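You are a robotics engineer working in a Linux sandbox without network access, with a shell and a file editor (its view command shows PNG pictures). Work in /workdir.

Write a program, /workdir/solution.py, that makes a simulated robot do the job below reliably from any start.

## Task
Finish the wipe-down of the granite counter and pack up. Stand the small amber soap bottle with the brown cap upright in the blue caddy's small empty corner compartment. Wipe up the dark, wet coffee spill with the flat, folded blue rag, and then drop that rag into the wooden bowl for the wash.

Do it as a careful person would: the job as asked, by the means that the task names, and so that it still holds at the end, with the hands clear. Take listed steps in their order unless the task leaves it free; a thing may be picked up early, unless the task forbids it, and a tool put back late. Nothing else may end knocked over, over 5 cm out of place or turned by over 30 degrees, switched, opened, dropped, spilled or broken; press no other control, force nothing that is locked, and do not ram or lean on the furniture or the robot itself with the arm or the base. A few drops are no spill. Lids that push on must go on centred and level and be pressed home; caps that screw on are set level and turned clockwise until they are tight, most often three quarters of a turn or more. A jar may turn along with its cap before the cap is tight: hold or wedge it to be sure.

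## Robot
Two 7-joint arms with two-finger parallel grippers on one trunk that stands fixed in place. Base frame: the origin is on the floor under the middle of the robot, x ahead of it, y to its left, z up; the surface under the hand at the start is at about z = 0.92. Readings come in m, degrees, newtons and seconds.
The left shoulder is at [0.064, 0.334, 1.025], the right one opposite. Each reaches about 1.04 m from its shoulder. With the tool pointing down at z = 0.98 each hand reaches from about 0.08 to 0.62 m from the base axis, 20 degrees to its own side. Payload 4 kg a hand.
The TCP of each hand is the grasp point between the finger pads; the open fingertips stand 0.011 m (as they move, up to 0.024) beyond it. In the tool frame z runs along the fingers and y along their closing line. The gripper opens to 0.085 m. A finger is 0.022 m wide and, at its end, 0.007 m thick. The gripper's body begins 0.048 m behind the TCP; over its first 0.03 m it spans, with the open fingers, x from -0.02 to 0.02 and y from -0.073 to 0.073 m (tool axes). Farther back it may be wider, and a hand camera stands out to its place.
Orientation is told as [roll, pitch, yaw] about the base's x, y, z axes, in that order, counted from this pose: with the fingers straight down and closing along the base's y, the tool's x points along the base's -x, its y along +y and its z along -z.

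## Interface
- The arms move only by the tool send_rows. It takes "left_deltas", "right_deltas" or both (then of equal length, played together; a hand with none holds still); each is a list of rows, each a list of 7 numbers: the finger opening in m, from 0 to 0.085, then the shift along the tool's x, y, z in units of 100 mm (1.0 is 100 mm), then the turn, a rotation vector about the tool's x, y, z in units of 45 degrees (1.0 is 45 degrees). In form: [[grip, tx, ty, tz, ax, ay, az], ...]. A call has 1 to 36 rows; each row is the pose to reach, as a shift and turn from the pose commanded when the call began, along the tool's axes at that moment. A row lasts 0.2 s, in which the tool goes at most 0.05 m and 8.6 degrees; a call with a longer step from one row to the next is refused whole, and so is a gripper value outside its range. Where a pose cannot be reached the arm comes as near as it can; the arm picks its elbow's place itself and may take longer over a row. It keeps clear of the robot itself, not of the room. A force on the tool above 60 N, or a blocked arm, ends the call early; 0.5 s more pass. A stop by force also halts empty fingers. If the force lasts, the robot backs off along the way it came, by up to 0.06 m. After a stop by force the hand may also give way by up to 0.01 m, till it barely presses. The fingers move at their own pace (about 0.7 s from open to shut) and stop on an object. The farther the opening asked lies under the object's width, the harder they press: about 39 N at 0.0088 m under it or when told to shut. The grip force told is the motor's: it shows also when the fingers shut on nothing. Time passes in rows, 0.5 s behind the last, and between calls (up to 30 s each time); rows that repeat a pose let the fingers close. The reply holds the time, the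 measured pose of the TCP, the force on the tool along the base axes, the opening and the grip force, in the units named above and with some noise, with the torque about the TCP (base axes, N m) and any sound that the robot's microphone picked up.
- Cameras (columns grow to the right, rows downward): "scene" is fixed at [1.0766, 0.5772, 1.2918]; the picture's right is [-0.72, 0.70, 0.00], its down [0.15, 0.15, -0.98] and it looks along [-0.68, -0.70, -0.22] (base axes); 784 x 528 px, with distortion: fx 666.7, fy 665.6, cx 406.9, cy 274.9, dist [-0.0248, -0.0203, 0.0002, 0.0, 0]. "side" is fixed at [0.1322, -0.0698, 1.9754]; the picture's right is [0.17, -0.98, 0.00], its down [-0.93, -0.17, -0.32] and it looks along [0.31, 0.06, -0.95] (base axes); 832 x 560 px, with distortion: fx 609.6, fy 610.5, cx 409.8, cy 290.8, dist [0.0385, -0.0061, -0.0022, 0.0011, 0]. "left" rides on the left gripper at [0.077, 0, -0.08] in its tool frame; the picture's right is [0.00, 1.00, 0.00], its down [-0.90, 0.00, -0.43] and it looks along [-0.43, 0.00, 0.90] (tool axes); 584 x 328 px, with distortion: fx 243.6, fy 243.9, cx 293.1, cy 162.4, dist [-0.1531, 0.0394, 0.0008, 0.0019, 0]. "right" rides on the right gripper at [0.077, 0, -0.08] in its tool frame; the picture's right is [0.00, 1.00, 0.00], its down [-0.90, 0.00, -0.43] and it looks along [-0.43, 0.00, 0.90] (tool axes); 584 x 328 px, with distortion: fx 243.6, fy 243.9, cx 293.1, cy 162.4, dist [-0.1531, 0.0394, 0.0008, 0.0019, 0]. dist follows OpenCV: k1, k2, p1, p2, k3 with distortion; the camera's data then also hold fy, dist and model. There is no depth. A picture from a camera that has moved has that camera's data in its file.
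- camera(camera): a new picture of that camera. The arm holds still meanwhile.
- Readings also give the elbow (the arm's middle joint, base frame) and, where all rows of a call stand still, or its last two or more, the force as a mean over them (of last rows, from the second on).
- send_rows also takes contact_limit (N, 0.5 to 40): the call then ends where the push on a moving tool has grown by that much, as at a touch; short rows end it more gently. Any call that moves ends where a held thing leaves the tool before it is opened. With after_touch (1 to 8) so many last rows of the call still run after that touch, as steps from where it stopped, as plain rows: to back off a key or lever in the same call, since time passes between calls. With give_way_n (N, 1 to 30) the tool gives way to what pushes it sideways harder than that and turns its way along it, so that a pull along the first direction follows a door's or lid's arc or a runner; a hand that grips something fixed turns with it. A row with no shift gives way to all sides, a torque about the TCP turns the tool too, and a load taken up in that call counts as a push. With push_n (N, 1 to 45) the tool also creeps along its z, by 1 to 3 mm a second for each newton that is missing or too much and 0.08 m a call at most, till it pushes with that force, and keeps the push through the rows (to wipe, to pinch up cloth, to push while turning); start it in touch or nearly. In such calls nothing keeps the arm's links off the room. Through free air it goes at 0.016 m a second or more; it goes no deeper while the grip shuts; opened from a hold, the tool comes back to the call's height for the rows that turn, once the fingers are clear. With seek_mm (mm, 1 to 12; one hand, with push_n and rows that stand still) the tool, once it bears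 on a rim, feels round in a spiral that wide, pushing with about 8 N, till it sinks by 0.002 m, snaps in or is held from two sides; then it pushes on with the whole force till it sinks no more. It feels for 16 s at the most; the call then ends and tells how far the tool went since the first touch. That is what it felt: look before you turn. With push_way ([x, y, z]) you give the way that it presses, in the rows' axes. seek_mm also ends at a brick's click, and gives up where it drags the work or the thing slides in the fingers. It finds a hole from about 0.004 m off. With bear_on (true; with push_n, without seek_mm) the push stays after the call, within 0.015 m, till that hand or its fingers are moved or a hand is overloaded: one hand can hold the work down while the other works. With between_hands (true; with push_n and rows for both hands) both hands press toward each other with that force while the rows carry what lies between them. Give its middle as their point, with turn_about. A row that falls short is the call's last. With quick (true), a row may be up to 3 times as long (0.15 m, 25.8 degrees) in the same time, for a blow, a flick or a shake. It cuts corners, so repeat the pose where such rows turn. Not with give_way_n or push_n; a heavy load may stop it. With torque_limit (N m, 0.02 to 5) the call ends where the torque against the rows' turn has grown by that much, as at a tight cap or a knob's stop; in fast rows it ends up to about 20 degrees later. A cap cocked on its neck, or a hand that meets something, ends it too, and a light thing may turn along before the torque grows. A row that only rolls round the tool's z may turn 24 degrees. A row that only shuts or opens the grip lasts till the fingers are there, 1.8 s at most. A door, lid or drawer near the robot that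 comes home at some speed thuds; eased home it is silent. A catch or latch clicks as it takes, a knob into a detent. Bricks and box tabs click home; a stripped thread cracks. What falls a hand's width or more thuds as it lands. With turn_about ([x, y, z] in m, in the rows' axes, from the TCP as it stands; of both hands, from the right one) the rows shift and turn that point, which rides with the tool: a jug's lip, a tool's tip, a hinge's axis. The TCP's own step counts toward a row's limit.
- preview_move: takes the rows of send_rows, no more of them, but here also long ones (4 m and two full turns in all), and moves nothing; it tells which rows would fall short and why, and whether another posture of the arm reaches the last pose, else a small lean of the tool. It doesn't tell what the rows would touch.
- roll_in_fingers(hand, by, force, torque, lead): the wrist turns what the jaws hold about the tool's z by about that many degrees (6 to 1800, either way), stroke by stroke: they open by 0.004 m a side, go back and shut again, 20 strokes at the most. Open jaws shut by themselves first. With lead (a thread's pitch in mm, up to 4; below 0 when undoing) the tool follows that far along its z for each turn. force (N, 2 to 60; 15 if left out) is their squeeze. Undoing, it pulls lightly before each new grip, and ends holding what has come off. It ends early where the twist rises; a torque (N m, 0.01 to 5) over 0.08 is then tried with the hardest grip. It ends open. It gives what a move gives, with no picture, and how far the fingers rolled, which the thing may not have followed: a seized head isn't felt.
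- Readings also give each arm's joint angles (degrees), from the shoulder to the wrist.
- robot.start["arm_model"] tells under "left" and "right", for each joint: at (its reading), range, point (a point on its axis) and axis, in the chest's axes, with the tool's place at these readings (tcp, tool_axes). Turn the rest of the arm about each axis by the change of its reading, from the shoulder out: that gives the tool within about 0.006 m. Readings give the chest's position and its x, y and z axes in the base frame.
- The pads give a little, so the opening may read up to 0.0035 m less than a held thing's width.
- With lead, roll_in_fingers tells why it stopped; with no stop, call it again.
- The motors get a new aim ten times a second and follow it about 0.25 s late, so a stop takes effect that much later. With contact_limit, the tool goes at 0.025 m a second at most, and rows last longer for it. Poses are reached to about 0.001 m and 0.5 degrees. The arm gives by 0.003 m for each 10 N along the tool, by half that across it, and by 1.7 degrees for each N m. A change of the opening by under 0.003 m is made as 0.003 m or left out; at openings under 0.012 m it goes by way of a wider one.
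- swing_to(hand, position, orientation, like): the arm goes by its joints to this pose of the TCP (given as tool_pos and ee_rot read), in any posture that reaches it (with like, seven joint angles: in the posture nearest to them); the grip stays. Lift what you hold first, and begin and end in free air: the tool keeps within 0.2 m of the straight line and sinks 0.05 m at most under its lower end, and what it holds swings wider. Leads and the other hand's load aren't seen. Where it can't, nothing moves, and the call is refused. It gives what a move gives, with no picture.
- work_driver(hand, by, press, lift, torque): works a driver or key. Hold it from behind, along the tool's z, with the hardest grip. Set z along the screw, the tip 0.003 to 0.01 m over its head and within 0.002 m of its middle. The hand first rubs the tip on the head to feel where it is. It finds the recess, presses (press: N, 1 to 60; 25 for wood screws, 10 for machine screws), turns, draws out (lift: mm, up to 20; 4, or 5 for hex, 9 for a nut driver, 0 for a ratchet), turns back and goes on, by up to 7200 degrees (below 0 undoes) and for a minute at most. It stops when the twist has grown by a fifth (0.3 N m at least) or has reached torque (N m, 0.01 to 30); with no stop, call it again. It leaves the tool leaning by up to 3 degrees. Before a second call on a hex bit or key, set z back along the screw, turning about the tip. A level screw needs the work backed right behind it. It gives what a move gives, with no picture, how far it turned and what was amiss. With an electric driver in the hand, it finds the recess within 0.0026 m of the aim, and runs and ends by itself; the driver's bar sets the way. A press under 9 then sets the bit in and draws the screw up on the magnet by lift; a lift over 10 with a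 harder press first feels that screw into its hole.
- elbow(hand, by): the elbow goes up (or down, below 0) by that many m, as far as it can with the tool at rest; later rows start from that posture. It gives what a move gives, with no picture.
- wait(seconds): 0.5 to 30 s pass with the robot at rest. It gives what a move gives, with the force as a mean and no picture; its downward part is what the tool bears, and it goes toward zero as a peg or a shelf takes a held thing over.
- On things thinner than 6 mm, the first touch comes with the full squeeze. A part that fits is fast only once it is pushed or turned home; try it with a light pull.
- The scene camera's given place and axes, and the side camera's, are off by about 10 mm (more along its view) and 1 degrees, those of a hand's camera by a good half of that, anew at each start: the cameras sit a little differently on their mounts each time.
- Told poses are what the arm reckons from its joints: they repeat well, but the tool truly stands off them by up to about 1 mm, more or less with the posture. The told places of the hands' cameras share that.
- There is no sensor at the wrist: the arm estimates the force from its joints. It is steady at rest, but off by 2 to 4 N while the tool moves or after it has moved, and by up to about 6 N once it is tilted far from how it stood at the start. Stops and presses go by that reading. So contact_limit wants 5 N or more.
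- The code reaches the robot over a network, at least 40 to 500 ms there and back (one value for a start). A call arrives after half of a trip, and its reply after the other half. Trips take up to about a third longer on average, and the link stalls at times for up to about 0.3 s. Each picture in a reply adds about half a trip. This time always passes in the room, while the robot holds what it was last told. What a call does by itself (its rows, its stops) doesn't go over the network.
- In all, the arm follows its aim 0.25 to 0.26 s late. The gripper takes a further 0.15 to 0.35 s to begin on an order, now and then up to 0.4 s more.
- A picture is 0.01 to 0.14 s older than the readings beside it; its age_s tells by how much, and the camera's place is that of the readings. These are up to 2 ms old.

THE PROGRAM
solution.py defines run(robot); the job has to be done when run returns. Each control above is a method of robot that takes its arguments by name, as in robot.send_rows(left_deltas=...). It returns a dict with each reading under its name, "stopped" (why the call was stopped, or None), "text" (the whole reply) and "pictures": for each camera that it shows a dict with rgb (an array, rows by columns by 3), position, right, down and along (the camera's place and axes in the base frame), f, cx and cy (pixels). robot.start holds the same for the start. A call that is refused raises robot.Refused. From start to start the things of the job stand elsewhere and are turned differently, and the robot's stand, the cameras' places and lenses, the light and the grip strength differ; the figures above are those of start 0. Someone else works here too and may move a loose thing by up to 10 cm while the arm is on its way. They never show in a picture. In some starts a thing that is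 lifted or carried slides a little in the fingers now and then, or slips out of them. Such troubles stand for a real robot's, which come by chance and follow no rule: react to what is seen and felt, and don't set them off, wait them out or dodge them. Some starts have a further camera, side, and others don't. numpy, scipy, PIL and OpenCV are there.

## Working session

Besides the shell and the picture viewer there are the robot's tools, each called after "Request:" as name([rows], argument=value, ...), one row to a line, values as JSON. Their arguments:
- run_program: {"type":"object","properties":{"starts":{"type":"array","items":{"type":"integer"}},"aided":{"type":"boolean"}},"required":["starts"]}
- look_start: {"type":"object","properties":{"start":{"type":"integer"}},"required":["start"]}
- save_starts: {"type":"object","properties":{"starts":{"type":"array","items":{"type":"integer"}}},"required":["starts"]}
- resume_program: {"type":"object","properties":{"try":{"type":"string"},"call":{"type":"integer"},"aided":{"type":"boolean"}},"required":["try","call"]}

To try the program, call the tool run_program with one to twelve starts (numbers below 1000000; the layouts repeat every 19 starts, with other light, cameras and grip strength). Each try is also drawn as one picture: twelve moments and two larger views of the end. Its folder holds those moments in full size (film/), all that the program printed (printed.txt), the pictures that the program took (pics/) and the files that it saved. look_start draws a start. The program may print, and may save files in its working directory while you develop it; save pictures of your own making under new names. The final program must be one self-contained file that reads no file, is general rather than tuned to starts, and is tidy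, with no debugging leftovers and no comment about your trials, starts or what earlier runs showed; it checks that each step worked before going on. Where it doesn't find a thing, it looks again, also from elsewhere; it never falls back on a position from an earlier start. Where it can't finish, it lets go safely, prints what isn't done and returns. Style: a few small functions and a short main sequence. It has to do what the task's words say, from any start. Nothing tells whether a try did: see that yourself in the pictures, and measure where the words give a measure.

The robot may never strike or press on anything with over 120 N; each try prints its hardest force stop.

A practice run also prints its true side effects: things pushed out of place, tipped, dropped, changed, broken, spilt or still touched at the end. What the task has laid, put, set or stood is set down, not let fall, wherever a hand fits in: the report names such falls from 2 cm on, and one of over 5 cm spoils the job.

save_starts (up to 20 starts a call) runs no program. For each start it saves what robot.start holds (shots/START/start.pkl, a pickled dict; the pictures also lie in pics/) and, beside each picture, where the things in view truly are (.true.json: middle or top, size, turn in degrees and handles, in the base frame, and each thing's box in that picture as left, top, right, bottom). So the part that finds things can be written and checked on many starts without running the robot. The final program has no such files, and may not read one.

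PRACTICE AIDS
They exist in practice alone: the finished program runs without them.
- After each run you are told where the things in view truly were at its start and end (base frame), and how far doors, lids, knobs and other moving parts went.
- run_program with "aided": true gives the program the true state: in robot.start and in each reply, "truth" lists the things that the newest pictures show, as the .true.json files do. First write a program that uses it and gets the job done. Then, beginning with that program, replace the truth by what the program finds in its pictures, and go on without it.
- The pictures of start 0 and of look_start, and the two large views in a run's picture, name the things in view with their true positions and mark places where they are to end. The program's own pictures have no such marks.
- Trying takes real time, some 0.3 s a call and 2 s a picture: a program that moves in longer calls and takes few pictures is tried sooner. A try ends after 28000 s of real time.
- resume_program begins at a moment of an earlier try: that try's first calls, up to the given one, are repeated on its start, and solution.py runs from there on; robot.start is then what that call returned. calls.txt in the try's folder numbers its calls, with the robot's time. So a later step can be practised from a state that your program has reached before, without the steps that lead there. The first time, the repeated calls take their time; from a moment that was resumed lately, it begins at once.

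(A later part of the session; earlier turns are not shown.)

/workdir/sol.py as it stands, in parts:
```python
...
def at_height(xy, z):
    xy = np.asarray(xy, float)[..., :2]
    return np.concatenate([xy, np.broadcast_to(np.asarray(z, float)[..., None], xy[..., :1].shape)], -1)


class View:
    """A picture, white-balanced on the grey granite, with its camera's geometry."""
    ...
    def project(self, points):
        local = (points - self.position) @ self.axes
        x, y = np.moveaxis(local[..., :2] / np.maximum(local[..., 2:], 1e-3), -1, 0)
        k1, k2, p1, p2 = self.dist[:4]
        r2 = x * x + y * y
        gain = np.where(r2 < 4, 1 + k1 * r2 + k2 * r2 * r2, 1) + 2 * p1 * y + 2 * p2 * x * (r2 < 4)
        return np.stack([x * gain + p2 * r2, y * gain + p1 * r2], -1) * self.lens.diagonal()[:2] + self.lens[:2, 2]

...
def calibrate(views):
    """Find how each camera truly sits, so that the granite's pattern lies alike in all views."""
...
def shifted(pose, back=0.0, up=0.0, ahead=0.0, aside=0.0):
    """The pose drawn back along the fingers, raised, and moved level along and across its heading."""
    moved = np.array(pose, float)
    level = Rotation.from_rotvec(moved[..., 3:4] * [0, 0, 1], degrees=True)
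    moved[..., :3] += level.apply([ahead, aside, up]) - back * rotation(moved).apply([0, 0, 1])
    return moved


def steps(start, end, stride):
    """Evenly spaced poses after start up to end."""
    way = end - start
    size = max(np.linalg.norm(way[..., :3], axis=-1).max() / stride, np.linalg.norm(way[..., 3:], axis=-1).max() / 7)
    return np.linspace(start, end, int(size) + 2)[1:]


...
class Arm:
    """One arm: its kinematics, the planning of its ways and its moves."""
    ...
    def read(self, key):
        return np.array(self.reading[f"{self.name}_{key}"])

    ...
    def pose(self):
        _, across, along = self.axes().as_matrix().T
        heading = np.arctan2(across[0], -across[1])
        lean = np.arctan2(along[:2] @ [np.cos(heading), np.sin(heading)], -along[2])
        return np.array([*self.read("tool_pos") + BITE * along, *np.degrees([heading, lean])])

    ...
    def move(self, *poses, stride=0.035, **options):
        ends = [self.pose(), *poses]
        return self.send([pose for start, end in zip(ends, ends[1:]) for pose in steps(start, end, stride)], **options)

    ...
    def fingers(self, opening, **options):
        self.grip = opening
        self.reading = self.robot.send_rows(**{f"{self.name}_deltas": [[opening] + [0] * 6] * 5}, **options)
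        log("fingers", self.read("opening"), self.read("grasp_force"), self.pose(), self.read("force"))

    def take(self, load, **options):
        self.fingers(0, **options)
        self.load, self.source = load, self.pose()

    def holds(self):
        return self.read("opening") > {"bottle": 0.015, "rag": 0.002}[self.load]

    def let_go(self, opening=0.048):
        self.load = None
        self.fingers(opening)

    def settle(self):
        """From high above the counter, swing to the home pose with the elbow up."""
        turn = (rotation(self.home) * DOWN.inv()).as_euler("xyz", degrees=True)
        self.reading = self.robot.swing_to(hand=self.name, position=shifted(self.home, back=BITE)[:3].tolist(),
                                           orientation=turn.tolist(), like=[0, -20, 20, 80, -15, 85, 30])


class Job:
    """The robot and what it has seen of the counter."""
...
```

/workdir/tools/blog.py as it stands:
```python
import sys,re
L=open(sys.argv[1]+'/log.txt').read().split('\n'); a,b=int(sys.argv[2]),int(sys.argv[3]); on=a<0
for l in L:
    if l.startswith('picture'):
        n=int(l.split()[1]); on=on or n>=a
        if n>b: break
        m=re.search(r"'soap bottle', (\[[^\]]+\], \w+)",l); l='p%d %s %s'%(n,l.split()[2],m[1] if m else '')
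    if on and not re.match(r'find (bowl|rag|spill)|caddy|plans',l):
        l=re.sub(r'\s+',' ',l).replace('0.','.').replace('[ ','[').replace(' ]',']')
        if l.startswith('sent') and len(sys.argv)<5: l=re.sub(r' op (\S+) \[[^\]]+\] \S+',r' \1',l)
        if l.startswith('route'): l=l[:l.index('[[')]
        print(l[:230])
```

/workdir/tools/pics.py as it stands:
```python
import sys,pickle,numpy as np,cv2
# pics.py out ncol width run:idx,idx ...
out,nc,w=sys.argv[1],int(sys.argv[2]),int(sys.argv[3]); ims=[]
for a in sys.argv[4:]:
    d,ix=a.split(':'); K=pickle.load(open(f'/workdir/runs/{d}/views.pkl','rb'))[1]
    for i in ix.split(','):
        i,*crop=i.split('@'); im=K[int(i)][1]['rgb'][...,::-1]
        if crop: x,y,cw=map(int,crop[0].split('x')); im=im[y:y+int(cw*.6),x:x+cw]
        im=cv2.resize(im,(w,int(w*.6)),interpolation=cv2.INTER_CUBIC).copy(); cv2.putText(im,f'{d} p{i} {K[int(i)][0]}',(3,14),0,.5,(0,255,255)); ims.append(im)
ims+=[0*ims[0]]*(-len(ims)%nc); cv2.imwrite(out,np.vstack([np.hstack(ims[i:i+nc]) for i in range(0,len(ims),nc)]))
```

View /workdir/out/g.png

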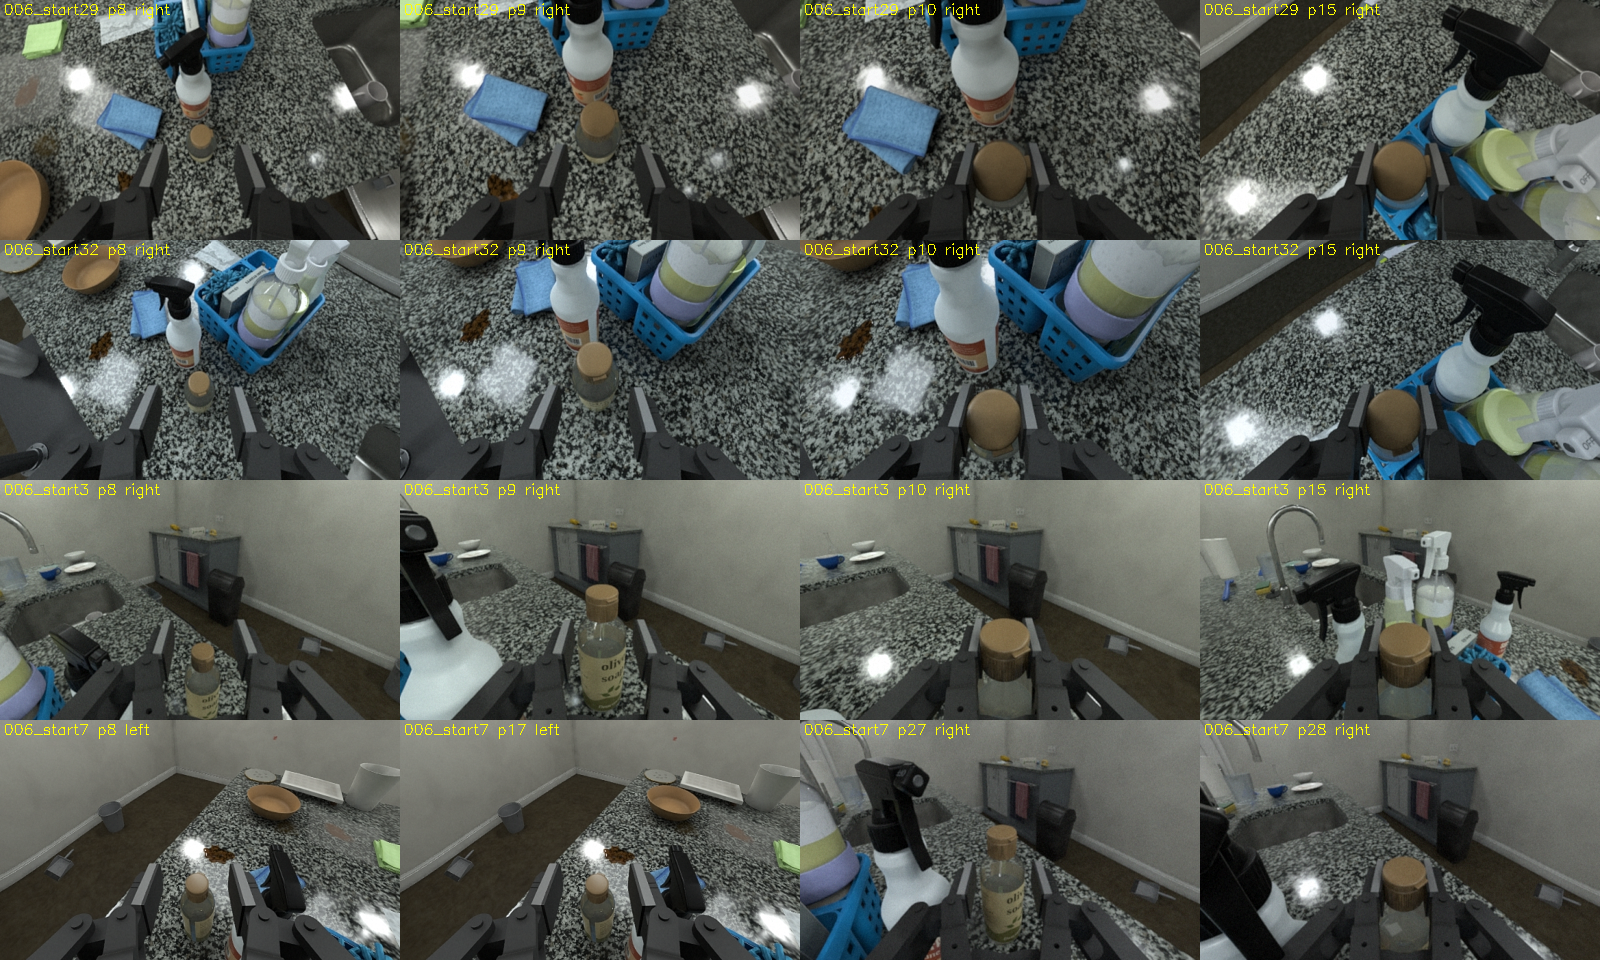

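```bash
cd /workdir/tools; cat >> data.py <<'E'
def run_views(d):
    """all calibrated views of a run folder and the truths beside them"""
    S,K=pickle.load(open(f'/workdir/runs/{d}/views.pkl','rb'))[:2]; c=f'/workdir/runs/{d}/fix.pkl'
    if not os.path.exists(c):
        n=len(S)+4; pickle.dump(calibrate([View(a,p) for a,p,_ in K[:n]]+[View(*p) for p in S.items()]),open(c,'wb'))
    f=pickle.load(open(c,'rb')); return [View(a,p,f[a]) for a,p,_ in K],[{t['name']:t for t in (T or [])} for _,_,T in K],f
E
cat > pc.py <<'E'
from data import *
ims=[]
for d,ix in (('006_start3',(8,9,10)),('006_start32',(8,9,10)),('006_start7',(8,27,28)),('006_start29',(8,9,10))):
    V,T,f=run_views(d); print(d,{k:np.r_[np.degrees(x[:3]),x[3:]*1e3].round(1).tolist() for k,x in f.items() if k in('left','right')})
    for i in ix:
        v=V[i]; c=T[i]['soap bottle']['centre']; a=np.linspace(0,6.3,40); ring=np.c_[np.cos(a),np.sin(a)]
        m=v.project(np.array([c[0],c[1],1.058])); R=55; k=3.5; x0,y0=int(m[0]-R),int(m[1]-R)
        im=cv2.warpAffine(v.picture['rgb'][...,::-1],np.array([[k,0,-x0*k],[0,k,-y0*k]]),(int(2*R*k),)*2,flags=cv2.INTER_CUBIC); im=(255*(im/255)**.7).astype(np.uint8)
        for z,r,col in ((1.046,.015,(0,255,0)),(1.07,.015,(0,0,255)),(.92,.026,(255,0,0))):
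            p=(v.project(at_height(c[:2]+r*ring,z))-[x0,y0])*k; cv2.polylines(im,[p.astype(np.int32)],True,col,1)
        ims.append(im)
print(T[9].get('cap'),T[9].get('flip lid'),T[9]['soap bottle'])
cv2.imwrite('../out/g.png',np.hstack([np.vstack(ims[i:i+3]) for i in range(0,12,3)]))
E
python3 pc.py
```

```text
006_start3 {'left': [0.2, 0.7, 0.2, 0.2, -9.3, 4.8], 'right': [0.5, 0.1, 0.3, -1.7, 4.8, -5.0]}
006_start32 {'left': [0.0, -0.5, -0.5, -4.4, 7.2, -0.9], 'right': [0.1, 0.1, -1.1, 3.7, 1.4, 14.1]}
006_start7 {'left': [0.4, 0.1, 0.1, 4.7, 3.5, 9.2], 'right': [-0.8, -0.5, 0.4, -0.0, -0.8, -18.5]}
006_start29 {'left': [-0.2, 0.2, -0.2, 2.1, 4.9, 4.6], 'right': [0.3, 0.1, -0.3, 0.2, 3.0, 11.5]}
{'name': 'cap', 'centre': [0.393, -0.287, 1.055], 'size': [0.03, 0.03, 0.018], 'yaw': -5.0, 'tilt': 0, 'foot_top_z': [1.046, 1.064]} {'name': 'flip lid', 'centre': [0.393, -0.287, 1.067], 'handles': [[0.391, -0.304, 1.067]], 'moves': 'turns', 'axis': [-1.0, 0.09, 0.0], 'pivot': [0.394, -0.272, 1.064], 'now': -0.0, 'shut_open': [0.0, 150.0]} {'name': 'soap bottle', 'centre': [0.393, -0.287, 0.99], 'size': [0.052, 0.051, 0.141], 'yaw': -5.0, 'tilt': 0, 'foot_top_z': [0.92, 1.061]}
```

View /workdir/out/g.png

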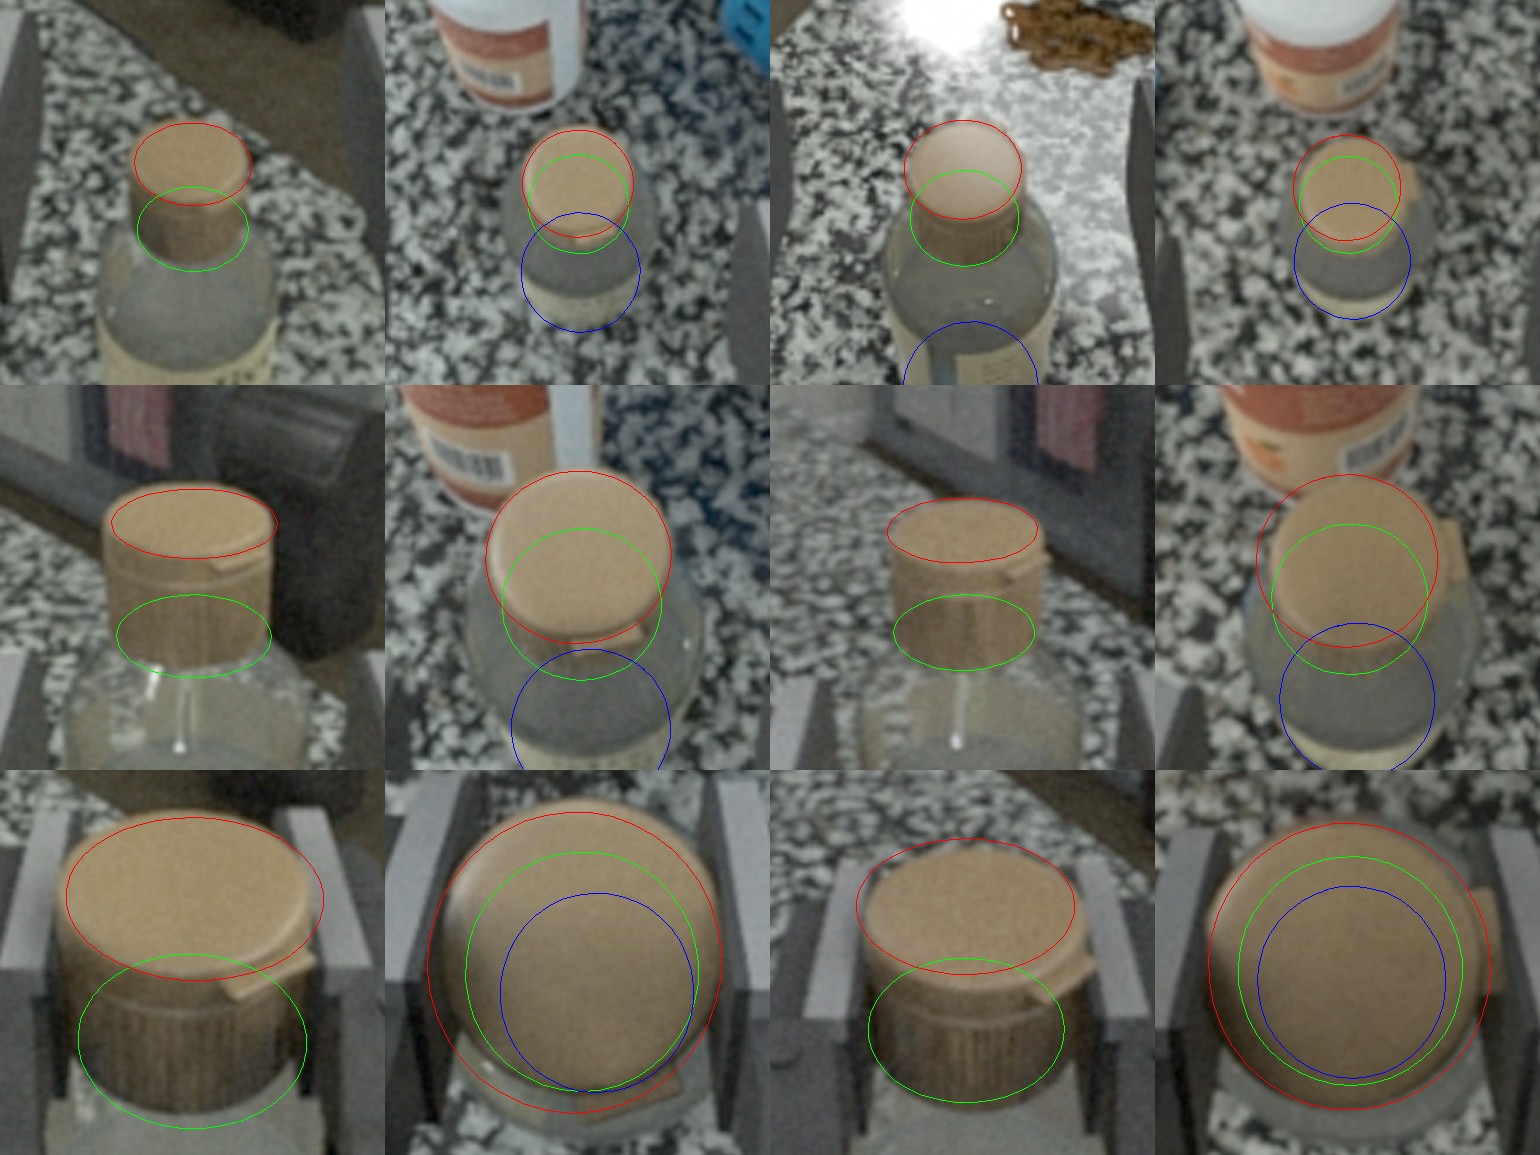

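```bash
cd /workdir
python3 tools/blog.py runs/006_start21 9 22 | grep -v "^p1[2-8]\|things\|route" ; grep -a "^route" runs/006_start21/log.txt | sed -n 2p; sed -n 28,36p runs/006_start21/calls.txt | cut -c1-200; python3 tools/pics.py out/g.png 3 520 006_start21:10,11,14,19,20,21,22,25,32
```

```text
p9 right [.581, .073, .99], 0
find bottle [.582 .076] 1.919
sent right [.582 .076 1.054 75. 43.] -> [.582 .076 1.054 75.34 42.902] F [.8 1.1 .6] .046 None 
fingers .0299 2.0 [.581 .077 1.057 75.369 43.3] [1.3 2.7 3.2]
p10 right [.58, .072, .991], 0
sent right [.582 .076 1.066 75. 43.] -> [.582 .075 1.063 74.8 42.7] F [1.6 1.9 -2.] .0299 None 
sent right [.534 .213 1.184 27. 43.] -> [.533 .117 1.199 5.968 42.8] F [.1 2.4 -1.3] .0 stopped in row 8 (right hand): the held thing left the tool; the commanded pose is now the measured one heard: thud stopped in row 8 (right ha
TROUBLE the bottle is not in the hand
fingers .0 15.5 [.533 .118 1.199 51.068 42.9] [-.3 2.3 -.9]
fingers .0476 .1 [.533 .118 1.199 51.068 42.9] [-.4 2.3 -.9]
sent right [.508 .086 1.243 51.068 42.9] -> [.507 .085 1.244 51.068 42.9] F [1. 1.8 -.8] .0476 None 
sent right [.365 -.42 1.335 1. 42.] -> [.364 -.42 1.336 9.767 42.1] F [1.1 .8 -.7] .0476 None 
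p11 scene [.557, .118, .993], 25
fingers .0853 .0 [.366 .419 1.333 -1.067 42.3] [-.8 .1 -.6]
sent left [.42 .17 1.325 -1. 35.] -> [.419 .17 1.325 -1.043 34.9] F [-.4 2.3 -2.1] .0853 None 
sent left [.7 .17 1.325 -25. 5.] -> [.7 .169 1.326 -25.023 5.1] F [.6 .7 -.2] .0853 None 
sent left [.365 .42 1.335 -1. 42.] -> [.365 .42 1.335 -1.2 42.5] F [.5 -.8 -1.9] .0853 None 
fingers .0853 .0 [.365 -.42 1.335 1.166 41.9] [-.2 1.4 .7]
sent right [.42 -.17 1.325 1. 35.] -> [.421 -.17 1.326 9.572 35.001] F [-.6 -.2 -.4] .0853 None 
sent right [.7 -.17 1.325 25. 5.] -> [.701 -.169 1.325 25.3 5.] F [-1.5 1.6 -.1] .0853 None 
sent right [.365 -.42 1.335 1. 42.] -> [.363 -.42 1.336 9.898 42.201] F [-.6 .3 -1.1] .0853 None 
find bottle [.57 .141] 6.081
fingers .0463 .1 [.363 -.42 1.336 9.899 42.101] [-.8 .5 -.9]
sent right [.542 .102 1.195 54. 43.] -> [.541 .103 1.195 54.136 42.7] F [.6 1.7 .2] .0463 None 
sent right [.542 .102 1.195 54. 43.] -> [.543 .102 1.196 54.031 43.5] F [.8 1.6 .] .0463 None 
p19 right [.557, .118, .993], 25
find bottle [.571 .143] .959
sent right [.547 .11 1.098 54. 43.] -> [.547 .109 1.098 54.036 42.8] F [.6 1.5 .5] .0463 None 
p20 right [.557, .118, .993], 25
find bottle [.571 .143] 1.934
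sent right [.571 .143 1.054 54. 43.] -> [.571 .144 1.054 54.027 43.001] F [-.7 2.2 -.3] .0463 None 
fingers .0304 19.9 [.572 .144 1.054 54.022 43.103] [-.7 1.2 -.1]
p21 right [.557, .118, .993], 25
sent right [.571 .143 1.066 54. 43.] -> [.571 .143 1.065 54.106 43.301] F [. 2.1 -3.8] .0304 None 
sent right [.533 .213 1.184 57. 43.] -> [.468 -.009 1.116 -8.136 42.9] F [-.9 -.4 .1] .0 stopped in row 10 (right hand): the held thing left the tool; the commanded pose is now the measured one stopped in row 10 (right hand): the 
TROUBLE the bottle is not in the hand
fingers .0 16.0 [.468 -.009 1.116 -8.204 42.901] [.1 -.2 -.8]
fingers .0481 .0 [.468 -.009 1.116 -8.204 42.901] [. -.2 -.9]
sent right [.428 -.003 1.16 -8.204 42.901] -> [.428 -.004 1.16 -8.036 42.9] F [.1 -.3 -.7] .0481 None 
sent right [.365 -.42 1.335 1. 42.] -> [.364 -.421 1.334 9.867 42.1] F [-.3 .8 -.2] .0481 None 
p22 scene [.492, .036, .991], 1
route right [ 0.534  0.213  1.184 27.    43.   ] cost 0.108 clear 0.026 [[ 0.546  0.089  1.177 55.386 42.8  ]  [ 0.527  0.132  1.209 48.973 42.9  ]]
28 84.5 s send_rows
29 84.9 s camera
30 86.3 s send_rows
31 93.0 s send_rows
32 94.8 s send_rows
33 97.3 s send_rows
34 98.5 s send_rows
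35 108.4 s send_rows
36 110.4 s swing_to
```

View /workdir/out/g.png

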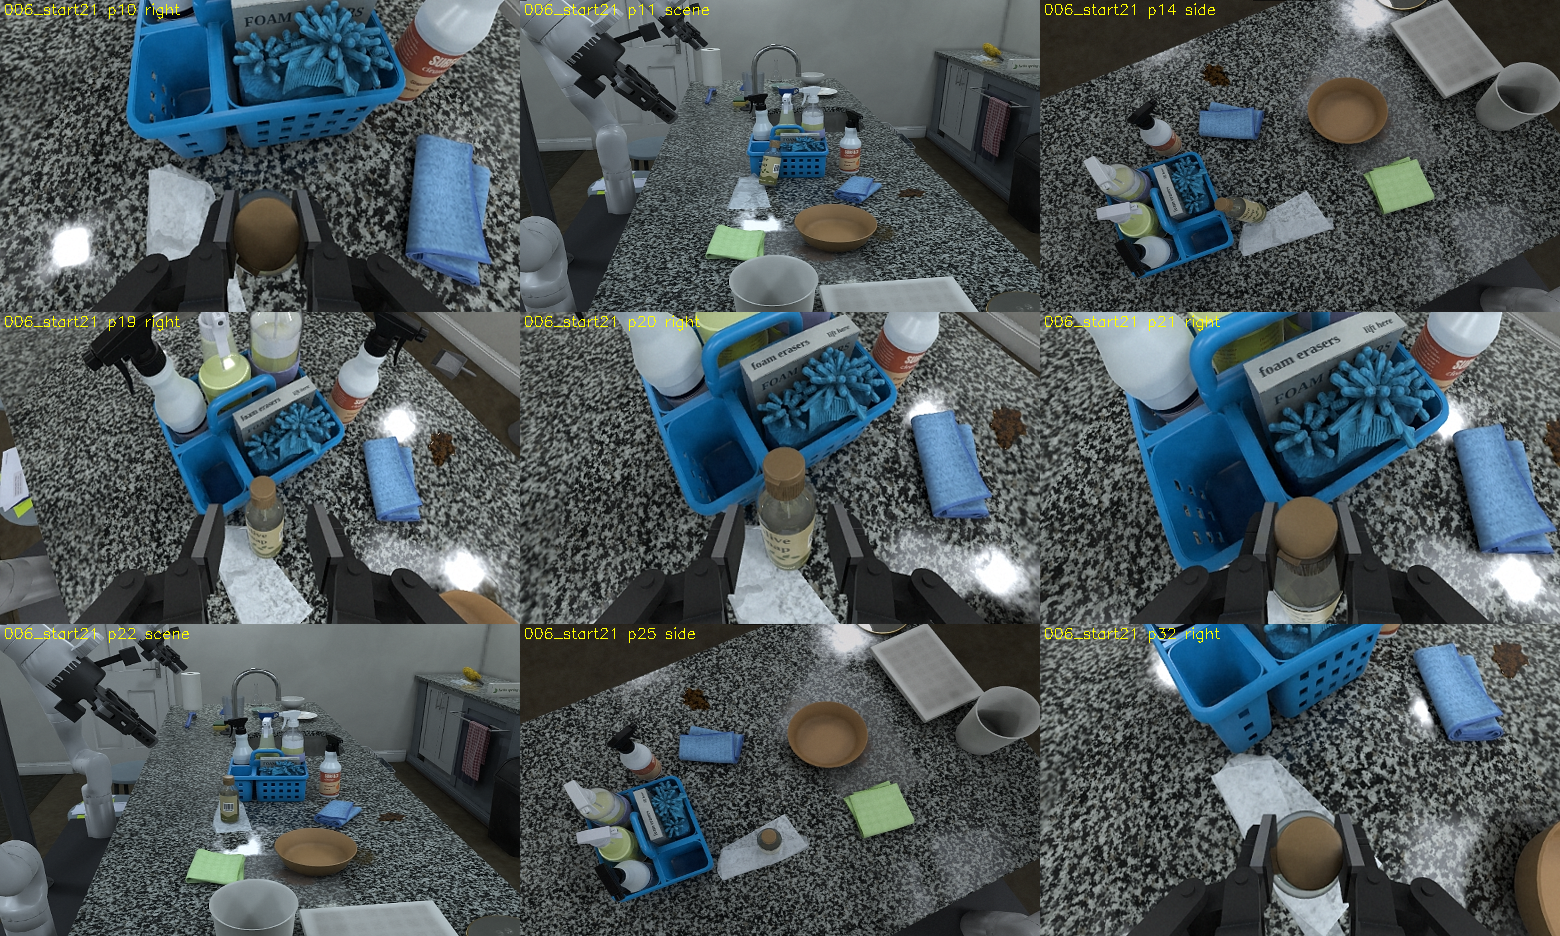

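```bash
cd /workdir; cat > tools/e5.py <<'E'


def run(robot):
    job = Job(robot)
    for arm in job.arms:
        arm.reading = robot.send_rows(**{f"{arm.name}_deltas": [[0.085, 0, 0, -0.35 * k, 0, 0, 0] for k in (1, 2)]})
        arm.settle()
    T = lambda r: [t for t in r.get("truth", []) if t["name"] == "soap bottle"][0]
    c = np.array(T(robot.start)["centre"]); arm = job.arms[1]
    g = np.array([c[0], c[1], 1.0, 40, 70.0])
    arm.move(shifted(g, 0.09, 0.1), shifted(g, 0.09))
    c = np.array(T(robot.camera(camera="right"))["centre"]); g[:2] = c[:2]
    arm.move(shifted(g, 0.09), g, stride=0.02)
    out = []
    arm.take("bottle")
    def rep(tag):
        t = T(arm.reading); d = np.array(t["centre"]) - arm.pose()[:3]
        out.append(f"{tag} t{arm.reading['time_s']:.0f} {np.round(d*1e3).astype(int).tolist()} tilt{t['tilt']} yaw{t['yaw']} op{arm.read('opening')} F{arm.read('grasp_force')} {(arm.reading['stopped'] or '')[30:60]}")
    rep("grip")
    for k, (a, up) in enumerate([(0, .012), (0, .03), (-.05, .03), (-.1, .03), (-.05, .03), (0, .03), (0, .08), (0, .13), (-.05, .13), (-.1, .13), (-.05, .13), (0, .13)] * 2):
        arm.move(shifted(g, up=up, aside=a), stride=0.02); rep(f"{a},{up}")
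        if not arm.holds():
            break
    open("probe.txt", "w").write("\n".join(out))
E
cat sol.py tools/e5.py > solution.py
```

```text
(no output)
```

Request:
run_program(starts=[21], aided=true)

```text
start 21: the program ran to its end; ended at 62 s after 32 calls; force stops 0; side effects: soap is still touched; picture: runs/007_start21/film.png
truly, at the start (base frame, m): soap bottle middle [0.581, 0.073, 0.99], turned -45.0 degrees; small caddy well top [0.534, 0.213, 0.924], turned -6.0 degrees; microfibre rag middle [0.798, 0.034, 0.929], its own corners [[0.805, -0.03, 0.942], [0.736, -0.004, 0.935], [0.734, -0.004, 0.931], [0.807, -0.028, 0.938]], 20% lying open; wooden bowl middle [0.682, -0.22, 0.946], turned -24.0 degrees; window spray nozzle middle [0.496, 0.314, 1.166], turned to -0.0 degrees (shut -90.0, open 0.0); microfibre rag middle [0.453, -0.232, 0.927], its own corners [[0.521, -0.201, 0.933], [0.512, -0.174, 0.929], [0.519, -0.174, 0.923], [0.517, -0.188, 0.935]], 26% lying open; window spray trigger middle [0.511, 0.315, 1.137], turned to -0.0 degrees (shut 0.0, open 17.0); flip lid middle [0.581, 0.073, 1.067], turned to -0.0 degrees (shut 0.0, open 150.0); cap middle [0.581, 0.073, 1.055], turned -45.0 degrees; window spray head middle [0.54, 0.317, 1.061], turned 4.0 degrees; used dryer sheet middle [0.485, 0.061, 0.925], its own corners [[0.453, -0.053, 0.933], [0.544, -0.035, 0.92], [0.506, 0.143, 0.955], [0.525, 0.133, 0.932]], 62% lying open; degreaser spray nozzle middle [0.616, 0.275, 1.166], turned to -90.0 degrees (shut -90.0, open 0.0); degreaser spray trigger middle [0.619, 0.287, 1.139], turned to -0.0 degrees (shut 0.0, open 17.0); window spray bottle middle [0.548, 0.318, 1.032], turned 4.0 degrees;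 degreaser spray head middle [0.624, 0.308, 1.058], turned 76.0 degrees; box flap middle [0.656, 0.228, 1.056], turned to -0.0 degrees (shut 0.0, open 170.0)
truly, at the end (base frame, m): soap bottle middle [0.581, 0.071, 1.12], turned -38.0 degrees; small caddy well top [0.534, 0.213, 0.924], turned -6.0 degrees; microfibre rag middle [0.798, 0.034, 0.929], its own corners [[0.805, -0.03, 0.942], [0.736, -0.004, 0.935], [0.734, -0.004, 0.931], [0.807, -0.028, 0.938]], 20% lying open; wooden bowl middle [0.682, -0.22, 0.946], turned -24.0 degrees; cap middle [0.58, 0.071, 1.185], turned -38.0 degrees; flip lid middle [0.579, 0.07, 1.197], turned to -0.0 degrees (shut 0.0, open 150.0); box flap middle [0.656, 0.228, 1.056], turned to -0.0 degrees (shut 0.0, open 170.0); degreaser spray nozzle middle [0.616, 0.275, 1.166], turned to -90.0 degrees (shut -90.0, open 0.0); dusting mitt middle [0.654, 0.187, 0.971]; degreaser spray trigger middle [0.619, 0.287, 1.139], turned to -0.0 degrees (shut 0.0, open 17.0); used dryer sheet middle [0.485, 0.061, 0.925], its own corners [[0.453, -0.053, 0.933], [0.544, -0.035, 0.92], [0.506, 0.143, 0.955], [0.525, 0.133, 0.932]], 62% lying open; eraser box middle [0.656, 0.228, 0.989], turned -6.0 degrees; window spray nozzle middle [0.496, 0.314, 1.166], turned to -0.0 degrees (shut -90.0, open 0.0); degreaser spray head middle [0.624, 0.308, 1.058], turned 76.0 degrees; cleaning caddy middle [0.621, 0.257, 1.002], turned -6.0 degrees; refill spray nozzle middle [0.666, 0.294, 1.195], turned to -0.0 degrees (shut -90.0, open 0.0)
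truly, parts that move: window spray nozzle turns from -90 (shut) to 0 (open) degrees: -0 at the start, -0 to -0 on the way, -0 at the end; window spray trigger turns from 0 (shut) to 17 (open) degrees: -0 at the start, -0 to -0 on the way, -0 at the end; flip lid turns from 0 (shut) to 150 (open) degrees: -0 at the start, -0 to -0 on the way, -0 at the end; degreaser spray nozzle turns from -90 (shut) to 0 (open) degrees: -90 at the start, -90 to -90 on the way, -90 at the end; degreaser spray trigger turns from 0 (shut) to 17 (open) degrees: -0 at the start, -0 to -0 on the way, -0 at the end; box flap turns from 0 (shut) to 170 (open) degrees: -0 at the start, -0 to -0 on the way, -0 at the end; refill spray nozzle turns from -90 (shut) to 0 (open) degrees: -0 at the start, -0 to -0 on the way, -0 at the end; refill spray trigger turns from 0 (shut) to 17 (open) degrees: -0 at the start, -0 to -0 on the way, -0 at the end
```

```bash
cd /workdir; cat runs/007_start21/probe.txt
```

```text
grip t27 [1, 0, -11] tilt0 yaw-45.0 op0.0512 F19.7 
0,0.012 t28 [0, 0, -10] tilt1 yaw-45.0 op0.0512 F19.8 
0,0.03 t29 [1, 0, -9] tilt0 yaw-45.0 op0.0512 F19.6 
-0.05,0.03 t31 [1, 0, -9] tilt1 yaw-45.0 op0.0512 F19.9 
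-0.1,0.03 t32 [0, 0, -10] tilt0 yaw-45.0 op0.0512 F19.2 
-0.05,0.03 t34 [0, -1, -10] tilt0 yaw-45.0 op0.0512 F19.5 
0,0.03 t35 [1, 0, -10] tilt1 yaw-45.0 op0.0512 F19.5 
0,0.08 t36 [0, 0, -10] tilt0 yaw-45.0 op0.0512 F20.0 
0,0.13 t38 [1, 0, -10] tilt0 yaw-45.0 op0.0512 F19.1 
-0.05,0.13 t39 [0, 0, -10] tilt0 yaw-45.0 op0.0512 F19.8 
-0.1,0.13 t41 [0, 0, -10] tilt1 yaw-45.0 op0.0512 F19.8 
-0.05,0.13 t42 [1, 0, -10] tilt1 yaw-45.0 op0.0512 F19.5 
0,0.13 t44 [1, 0, -10] tilt1 yaw-45.0 op0.0512 F19.3 
0,0.012 t46 [1, -1, -10] tilt0 yaw-45.0 op0.0512 F20.0 
0,0.03 t47 [0, -1, -10] tilt1 yaw-41.0 op0.0507 F19.0 
-0.05,0.03 t48 [0, -1, -10] tilt1 yaw-41.0 op0.0507 F18.8 
-0.1,0.03 t50 [0, -1, -11] tilt1 yaw-41.0 op0.0507 F19.2 
-0.05,0.03 t51 [0, -1, -10] tilt1 yaw-41.0 op0.0507 F19.4 
0,0.03 t52 [0, 0, -11] tilt1 yaw-41.0 op0.0507 F18.9 
0,0.08 t54 [0, -1, -10] tilt1 yaw-41.0 op0.0507 F18.8 
0,0.13 t56 [0, 0, -11] tilt1 yaw-41.0 op0.0507 F18.6 
-0.05,0.13 t57 [0, 0, -10] tilt1 yaw-41.0 op0.0507 F18.9 
-0.1,0.13 t58 [-1, -1, -11] tilt1 yaw-38.0 op0.0499 F17.8 
-0.05,0.13 t60 [-1, -1, -11] tilt1 yaw-38.0 op0.0499 F17.6 
0,0.13 t61 [-1, -1, -10] tilt1 yaw-38.0 op0.0499 F17.9 
```

```bash
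cd /workdir; cat > tools/e6.py <<'E'


def run(robot):
    job = Job(robot)
    for arm in job.arms:
        arm.reading = robot.send_rows(**{f"{arm.name}_deltas": [[0.085, 0, 0, -0.35 * k, 0, 0, 0] for k in (1, 2)]})
        arm.settle()
    T = lambda r: [t for t in r.get("truth", []) if t["name"] == "soap bottle"][0]
    arm = job.arms[1]; out = []
    c = np.array(T(robot.start)["centre"])
    arm.move(shifted(np.array([c[0], c[1], 1.054, 40, 50.0]), 0.09, 0.1))
    try:
      for lean, deep, z in [(43, 0, 1.054), (43, .009, 1.054), (60, 0, 1.054), (60, .009, 1.054), (75, 0.004, 1.053), (43, 0.004, 1.058), (43, 0, 1.054)]:
        t = T(arm.reading); c = np.array(t["centre"])
        if t["tilt"] > 5: break
        g = shifted(np.array([c[0], c[1], z, 40, lean]), -deep)
        arm.fingers(0.046)
        arm.move(shifted(g, 0.06)); arm.move(g, stride=0.02)
        arm.take("bottle"); o = []
        def rep():
            t = T(arm.reading); d = np.array(t["centre"]) - arm.pose()[:3]
            o.append(f"{d[2]*1e3:.0f}/{t['tilt']}/{t['yaw']:.0f}/{arm.read('opening')*1e3:.1f}" + ("LOST" if arm.reading['stopped'] else ""))
        rep()
        for k, (a, up) in enumerate([(0, .012), (-.05, .04), (0, .03), (-.05, .04), (0, .03), (-.05, .04), (0, .03), (-.05, .04), (0, .03), (-.05, .04), (0, .03)]):
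            p = shifted(g, up=up, aside=a); p[3] += a * 400
            arm.move(p, stride=0.025); rep()
            if not arm.holds():
                break
        out.append(f"{lean} {deep} {z} t{arm.reading['time_s']:.0f} F{arm.read('grasp_force')}: " + " ".join(o))
        if arm.holds():
            arm.move(shifted(g, up=-0.005), stride=0.005, contact_limit=7)
        arm.let_go(); arm.move(shifted(arm.pose(), 0.06))
    finally:
        open("probe.txt", "w").write("\n".join(out))
E
cat sol.py tools/e6.py > solution.py
```

```text
(no output)
```

Request:
run_program(starts=[21], aided=true)

```text
start 21: the program ran to its end; ended at 234 s after 131 calls; force stops 0; side effects: none; picture: runs/008_start21/film.png
truly, at the start (base frame, m): soap bottle middle [0.581, 0.073, 0.99], turned -45.0 degrees; small caddy well top [0.534, 0.213, 0.924], turned -6.0 degrees; microfibre rag middle [0.798, 0.034, 0.929], its own corners [[0.805, -0.03, 0.942], [0.736, -0.004, 0.935], [0.734, -0.004, 0.931], [0.807, -0.028, 0.938]], 20% lying open; wooden bowl middle [0.682, -0.22, 0.946], turned -24.0 degrees; window spray nozzle middle [0.496, 0.314, 1.166], turned to -0.0 degrees (shut -90.0, open 0.0); microfibre rag middle [0.453, -0.232, 0.927], its own corners [[0.521, -0.201, 0.933], [0.512, -0.174, 0.929], [0.519, -0.174, 0.923], [0.517, -0.188, 0.935]], 26% lying open; window spray trigger middle [0.511, 0.315, 1.137], turned to -0.0 degrees (shut 0.0, open 17.0); flip lid middle [0.581, 0.073, 1.067], turned to -0.0 degrees (shut 0.0, open 150.0); cap middle [0.581, 0.073, 1.055], turned -45.0 degrees; window spray head middle [0.54, 0.317, 1.061], turned 4.0 degrees; used dryer sheet middle [0.485, 0.061, 0.925], its own corners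 [[0.453, -0.053, 0.933], [0.544, -0.035, 0.92], [0.506, 0.143, 0.955], [0.525, 0.133, 0.932]], 62% lying open; degreaser spray nozzle middle [0.616, 0.275, 1.166], turned to -90.0 degrees (shut -90.0, open 0.0); degreaser spray trigger middle [0.619, 0.287, 1.139], turned to -0.0 degrees (shut 0.0, open 17.0); window spray bottle middle [0.548, 0.318, 1.032], turned 4.0 degrees; degreaser spray head middle [0.624, 0.308, 1.058], turned 76.0 degrees; box flap middle [0.656, 0.228, 1.056], turned to -0.0 degrees (shut 0.0, open 170.0)
truly, at the end (base frame, m): soap bottle middle [0.568, 0.063, 0.99], turned -40.0 degrees; small caddy well top [0.534, 0.213, 0.924], turned -6.0 degrees; microfibre rag middle [0.798, 0.034, 0.929], its own corners [[0.805, -0.03, 0.942], [0.736, -0.004, 0.935], [0.734, -0.004, 0.931], [0.807, -0.028, 0.938]], 20% lying open; wooden bowl middle [0.682, -0.22, 0.946], turned -24.0 degrees; flip lid middle [0.568, 0.063, 1.067], turned to 0.0 degrees (shut 0.0, open 150.0); cap middle [0.568, 0.063, 1.055], turned -40.0 degrees; used dryer sheet middle [0.485, 0.061, 0.925], its own corners [[0.453, -0.053, 0.933], [0.544, -0.035, 0.92], [0.506, 0.143, 0.955], [0.525, 0.133, 0.932]], 62% lying open; box flap middle [0.656, 0.228, 1.056], turned to -0.0 degrees (shut 0.0, open 170.0); dusting mitt middle [0.654, 0.187, 0.971]; window spray nozzle middle [0.496, 0.314, 1.166], turned to -0.0 degrees (shut -90.0, open 0.0); degreaser spray nozzle middle [0.616, 0.275, 1.166], turned to -90.0 degrees (shut -90.0, open 0.0); eraser box middle [0.656, 0.228, 0.989], turned -6.0 degrees; degreaser spray trigger middle [0.619, 0.287, 1.139], turned to -0.0 degrees (shut 0.0, open 17.0); cleaning caddy middle [0.621, 0.257, 1.002], turned -6.0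 degrees; window spray trigger middle [0.511, 0.315, 1.137], turned to -0.0 degrees (shut 0.0, open 17.0); window spray head middle [0.54, 0.317, 1.061], turned 4.0 degrees
truly, parts that move: window spray nozzle turns from -90 (shut) to 0 (open) degrees: -0 at the start, -0 to -0 on the way, -0 at the end; window spray trigger turns from 0 (shut) to 17 (open) degrees: -0 at the start, -0 to -0 on the way, -0 at the end; flip lid turns from 0 (shut) to 150 (open) degrees: -0 at the start, -0 to 0.1 on the way, 0 at the end; degreaser spray nozzle turns from -90 (shut) to 0 (open) degrees: -90 at the start, -90 to -90 on the way, -90 at the end; degreaser spray trigger turns from 0 (shut) to 17 (open) degrees: -0 at the start, -0 to -0 on the way, -0 at the end; box flap turns from 0 (shut) to 170 (open) degrees: -0 at the start, -0 to -0 on the way, -0 at the end; refill spray nozzle turns from -90 (shut) to 0 (open) degrees: -0 at the start, -0 to -0 on the way, -0 at the end; refill spray trigger turns from 0 (shut) to 17 (open) degrees: -0 at the start, -0 to -0 on the way, -0 at the end
```

```bash
cd /workdir; cat runs/008_start21/probe.txt
```

```text
43 0 1.054 t45 F19.1: -68/0/-40/29.9 -68/1/-40/29.6 -69/0/-60/29.6 -68/0/-40/29.6 -68/1/-60/29.6 -68/0/-40/29.6 -68/1/-60/29.6 -68/0/-40/29.6 -72/0/-58/29.6 -72/1/-38/29.6 -72/0/-58/29.6 -72/1/-38/29.6
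43 0.009 1.054 t73 F18.8: -63/0/-43/29.6 -63/1/-43/29.6 -63/1/-63/29.6 -64/1/-43/29.6 -63/1/-64/29.6 -64/1/-43/29.6 -63/1/-63/29.6 -64/1/-43/29.6 -63/1/-63/29.6 -64/1/-43/29.6 -63/1/-63/29.6 -64/1/-43/29.6
60 0 1.054 t107 F19.1: -66/0/-45/29.9 -65/0/-45/29.9 -66/1/-61/29.6 -66/1/-41/29.6 -66/1/-62/29.6 -66/1/-42/29.6 -66/1/-61/29.6 -66/1/-42/29.6 -66/1/-61/29.6 -66/0/-41/29.6 -66/1/-61/29.6 -66/1/-41/29.6
60 0.009 1.054 t138 F20.2: -61/0/-43/29.6 -61/1/-43/29.6 -61/1/-63/29.6 -61/0/-43/29.6 -61/1/-63/29.6 -61/1/-43/29.6 -61/1/-62/29.6 -61/1/-43/29.6 -62/0/-63/29.6 -62/1/-43/29.6 -61/1/-63/29.6 -62/1/-43/29.6
75 0.004 1.053 t168 F20.0: -62/0/-43/29.9 -62/1/-43/29.9 -62/0/-63/29.6 -62/1/-43/29.9 -63/1/-63/29.9 -62/1/-43/29.9 -62/1/-63/29.9 -62/1/-43/29.9 -63/1/-63/29.9 -62/1/-42/29.9 -63/1/-63/29.9 -62/1/-42/29.9
43 0.004 1.058 t199 F20.2: -67/0/-44/29.9 -68/0/-45/29.9 -67/0/-64/29.9 -67/1/-44/29.9 -67/0/-64/29.9 -67/0/-44/29.9 -67/1/-64/29.9 -67/0/-44/29.9 -67/0/-64/29.9 -67/0/-44/29.9 -68/0/-65/29.9 -67/0/-44/29.9
43 0 1.054 t228 F20.1: -68/0/-40/29.6 -68/1/-40/29.6 -68/0/-60/29.6 -68/0/-40/29.6 -68/0/-60/29.6 -68/0/-40/29.6 -68/0/-60/29.6 -69/0/-40/29.6 -68/0/-60/29.6 -68/0/-40/29.6 -68/0/-60/29.6 -68/0/-40/29.6
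```

```bash
cd /workdir; cat > tools/e7.py <<'E'


def run(robot):
    arm = Arm.__new__(Arm); arm.robot, arm.name, arm.reading, arm.grip, arm.load = robot, "right", robot.start, 0, "bottle"
    T = lambda r: [t for t in r.get("truth", []) if t["name"] == "soap bottle"][0]
    out = [str(list(robot.start))]
    P = [arm.pose(), np.array([0.546, 0.089, 1.177, 55.4, 42.8]), np.array([0.527, 0.11, 1.209, 49, 42.9]), np.array([0.6, -0.05, 1.2, 49, 42.9])]
    P = P + P[::-1][1:] + P[1:] + P[::-1][1:]
    try:
        for p in [p for a, b in zip(P, P[1:]) for p in steps(a, b, 0.07)]:
            arm.move(p, stride=0.025)
            t = T(arm.reading); d = np.array(t["centre"]) - arm.pose()[:3]
            out.append(f"t{arm.reading['time_s']:.0f} z{arm.pose()[2]:.2f} {np.round(d*1e3).astype(int).tolist()}/{t['tilt']}/{t['yaw']-arm.pose()[3]:.0f}/{arm.read('opening')*1e3:.1f}" + ("LOST" if arm.reading['stopped'] else ""))
            if not arm.holds():
                break
    finally:
        open("probe.txt", "w").write(" | ".join(out))
E
cat sol.py tools/e7.py > solution.py
```

```text
(no output)
```

Request:
resume_program(try="006_start21", call=30, aided=true)

```text
start 21: the program ran to its end; ended at 90 s after 3 calls; force stops 0; side effects: none; picture: runs/009_start21/film.png
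truly, at the start (base frame, m): soap bottle middle [0.581, 0.073, 0.99], turned -45.0 degrees; small caddy well top [0.534, 0.213, 0.924], turned -6.0 degrees; microfibre rag middle [0.798, 0.034, 0.929], its own corners [[0.805, -0.03, 0.942], [0.736, -0.004, 0.935], [0.734, -0.004, 0.931], [0.807, -0.028, 0.938]], 20% lying open; wooden bowl middle [0.682, -0.22, 0.946], turned -24.0 degrees; window spray nozzle middle [0.496, 0.314, 1.166], turned to -0.0 degrees (shut -90.0, open 0.0); microfibre rag middle [0.453, -0.232, 0.927], its own corners [[0.521, -0.201, 0.933], [0.512, -0.174, 0.929], [0.519, -0.174, 0.923], [0.517, -0.188, 0.935]], 26% lying open; window spray trigger middle [0.511, 0.315, 1.137], turned to -0.0 degrees (shut 0.0, open 17.0); flip lid middle [0.581, 0.073, 1.067], turned to -0.0 degrees (shut 0.0, open 150.0); cap middle [0.581, 0.073, 1.055], turned -45.0 degrees; window spray head middle [0.54, 0.317, 1.061], turned 4.0 degrees; used dryer sheet middle [0.485, 0.061, 0.925], its own corners [[0.453, -0.053, 0.933], [0.544, -0.035, 0.92], [0.506, 0.143, 0.955], [0.525, 0.133, 0.932]], 62% lying open; degreaser spray nozzle middle [0.616, 0.275, 1.166], turned to -90.0 degrees (shut -90.0, open 0.0); degreaser spray trigger middle [0.619, 0.287, 1.139], turned to -0.0 degrees (shut 0.0, open 17.0); window spray bottle middle [0.548, 0.318, 1.032], turned 4.0 degrees; degreaser spray head middle [0.624, 0.308, 1.058], turned 76.0 degrees; box flap middle [0.656, 0.228, 1.056], turned to -0.0 degrees (shut 0.0, open 170.0)
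truly, at the end (base frame, m): soap bottle middle [0.543, 0.085, 0.991], turned -72.0 degrees; small caddy well top [0.534, 0.213, 0.924], turned -6.0 degrees; microfibre rag middle [0.798, 0.034, 0.929], its own corners [[0.805, -0.03, 0.942], [0.736, -0.004, 0.935], [0.734, -0.004, 0.931], [0.807, -0.028, 0.938]], 20% lying open; wooden bowl middle [0.682, -0.22, 0.946], turned -24.0 degrees; flip lid middle [0.543, 0.085, 1.068], turned to -0.0 degrees (shut 0.0, open 150.0); cap middle [0.543, 0.085, 1.055], turned -72.0 degrees; degreaser spray nozzle middle [0.616, 0.275, 1.166], turned to -90.0 degrees (shut -90.0, open 0.0); degreaser spray trigger middle [0.619, 0.287, 1.139], turned to -0.0 degrees (shut 0.0, open 17.0); box flap middle [0.656, 0.228, 1.056], turned to -0.0 degrees (shut 0.0, open 170.0); window spray head middle [0.54, 0.317, 1.061], turned 4.0 degrees; window spray nozzle middle [0.496, 0.314, 1.166], turned to -0.0 degrees (shut -90.0, open 0.0); window spray trigger middle [0.511, 0.315, 1.137], turned to -0.0 degrees (shut 0.0, open 17.0); degreaser spray head middle [0.624, 0.308, 1.058], turned 76.0 degrees; refill spray nozzle middle [0.666, 0.294, 1.195], turned to -0.0 degrees (shut -90.0, open 0.0); refill spray trigger middle [0.678, 0.295, 1.167], turned to -0.0 degrees (shut 0.0, open 17.0); dusting mitt middle [0.654, 0.187, 0.971]
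truly, parts that move: window spray nozzle turns from -90 (shut) to 0 (open) degrees: -0 at the start, -0 to -0 on the way, -0 at the end; window spray trigger turns from 0 (shut) to 17 (open) degrees: -0 at the start, -0 to -0 on the way, -0 at the end; flip lid turns from 0 (shut) to 150 (open) degrees: -0 at the start, -0 to -0 on the way, -0 at the end; degreaser spray nozzle turns from -90 (shut) to 0 (open) degrees: -90 at the start, -90 to -90 on the way, -90 at the end; degreaser spray trigger turns from 0 (shut) to 17 (open) degrees: -0 at the start, -0 to -0 on the way, -0 at the end; box flap turns from 0 (shut) to 170 (open) degrees: -0 at the start, -0 to -0 on the way, -0 at the end; refill spray nozzle turns from -90 (shut) to 0 (open) degrees: -0 at the start, -0 to -0 on the way, -0 at the end; refill spray trigger turns from 0 (shut) to 17 (open) degrees: -0 at the start, -0 to -0 on the way, -0 at the end
```

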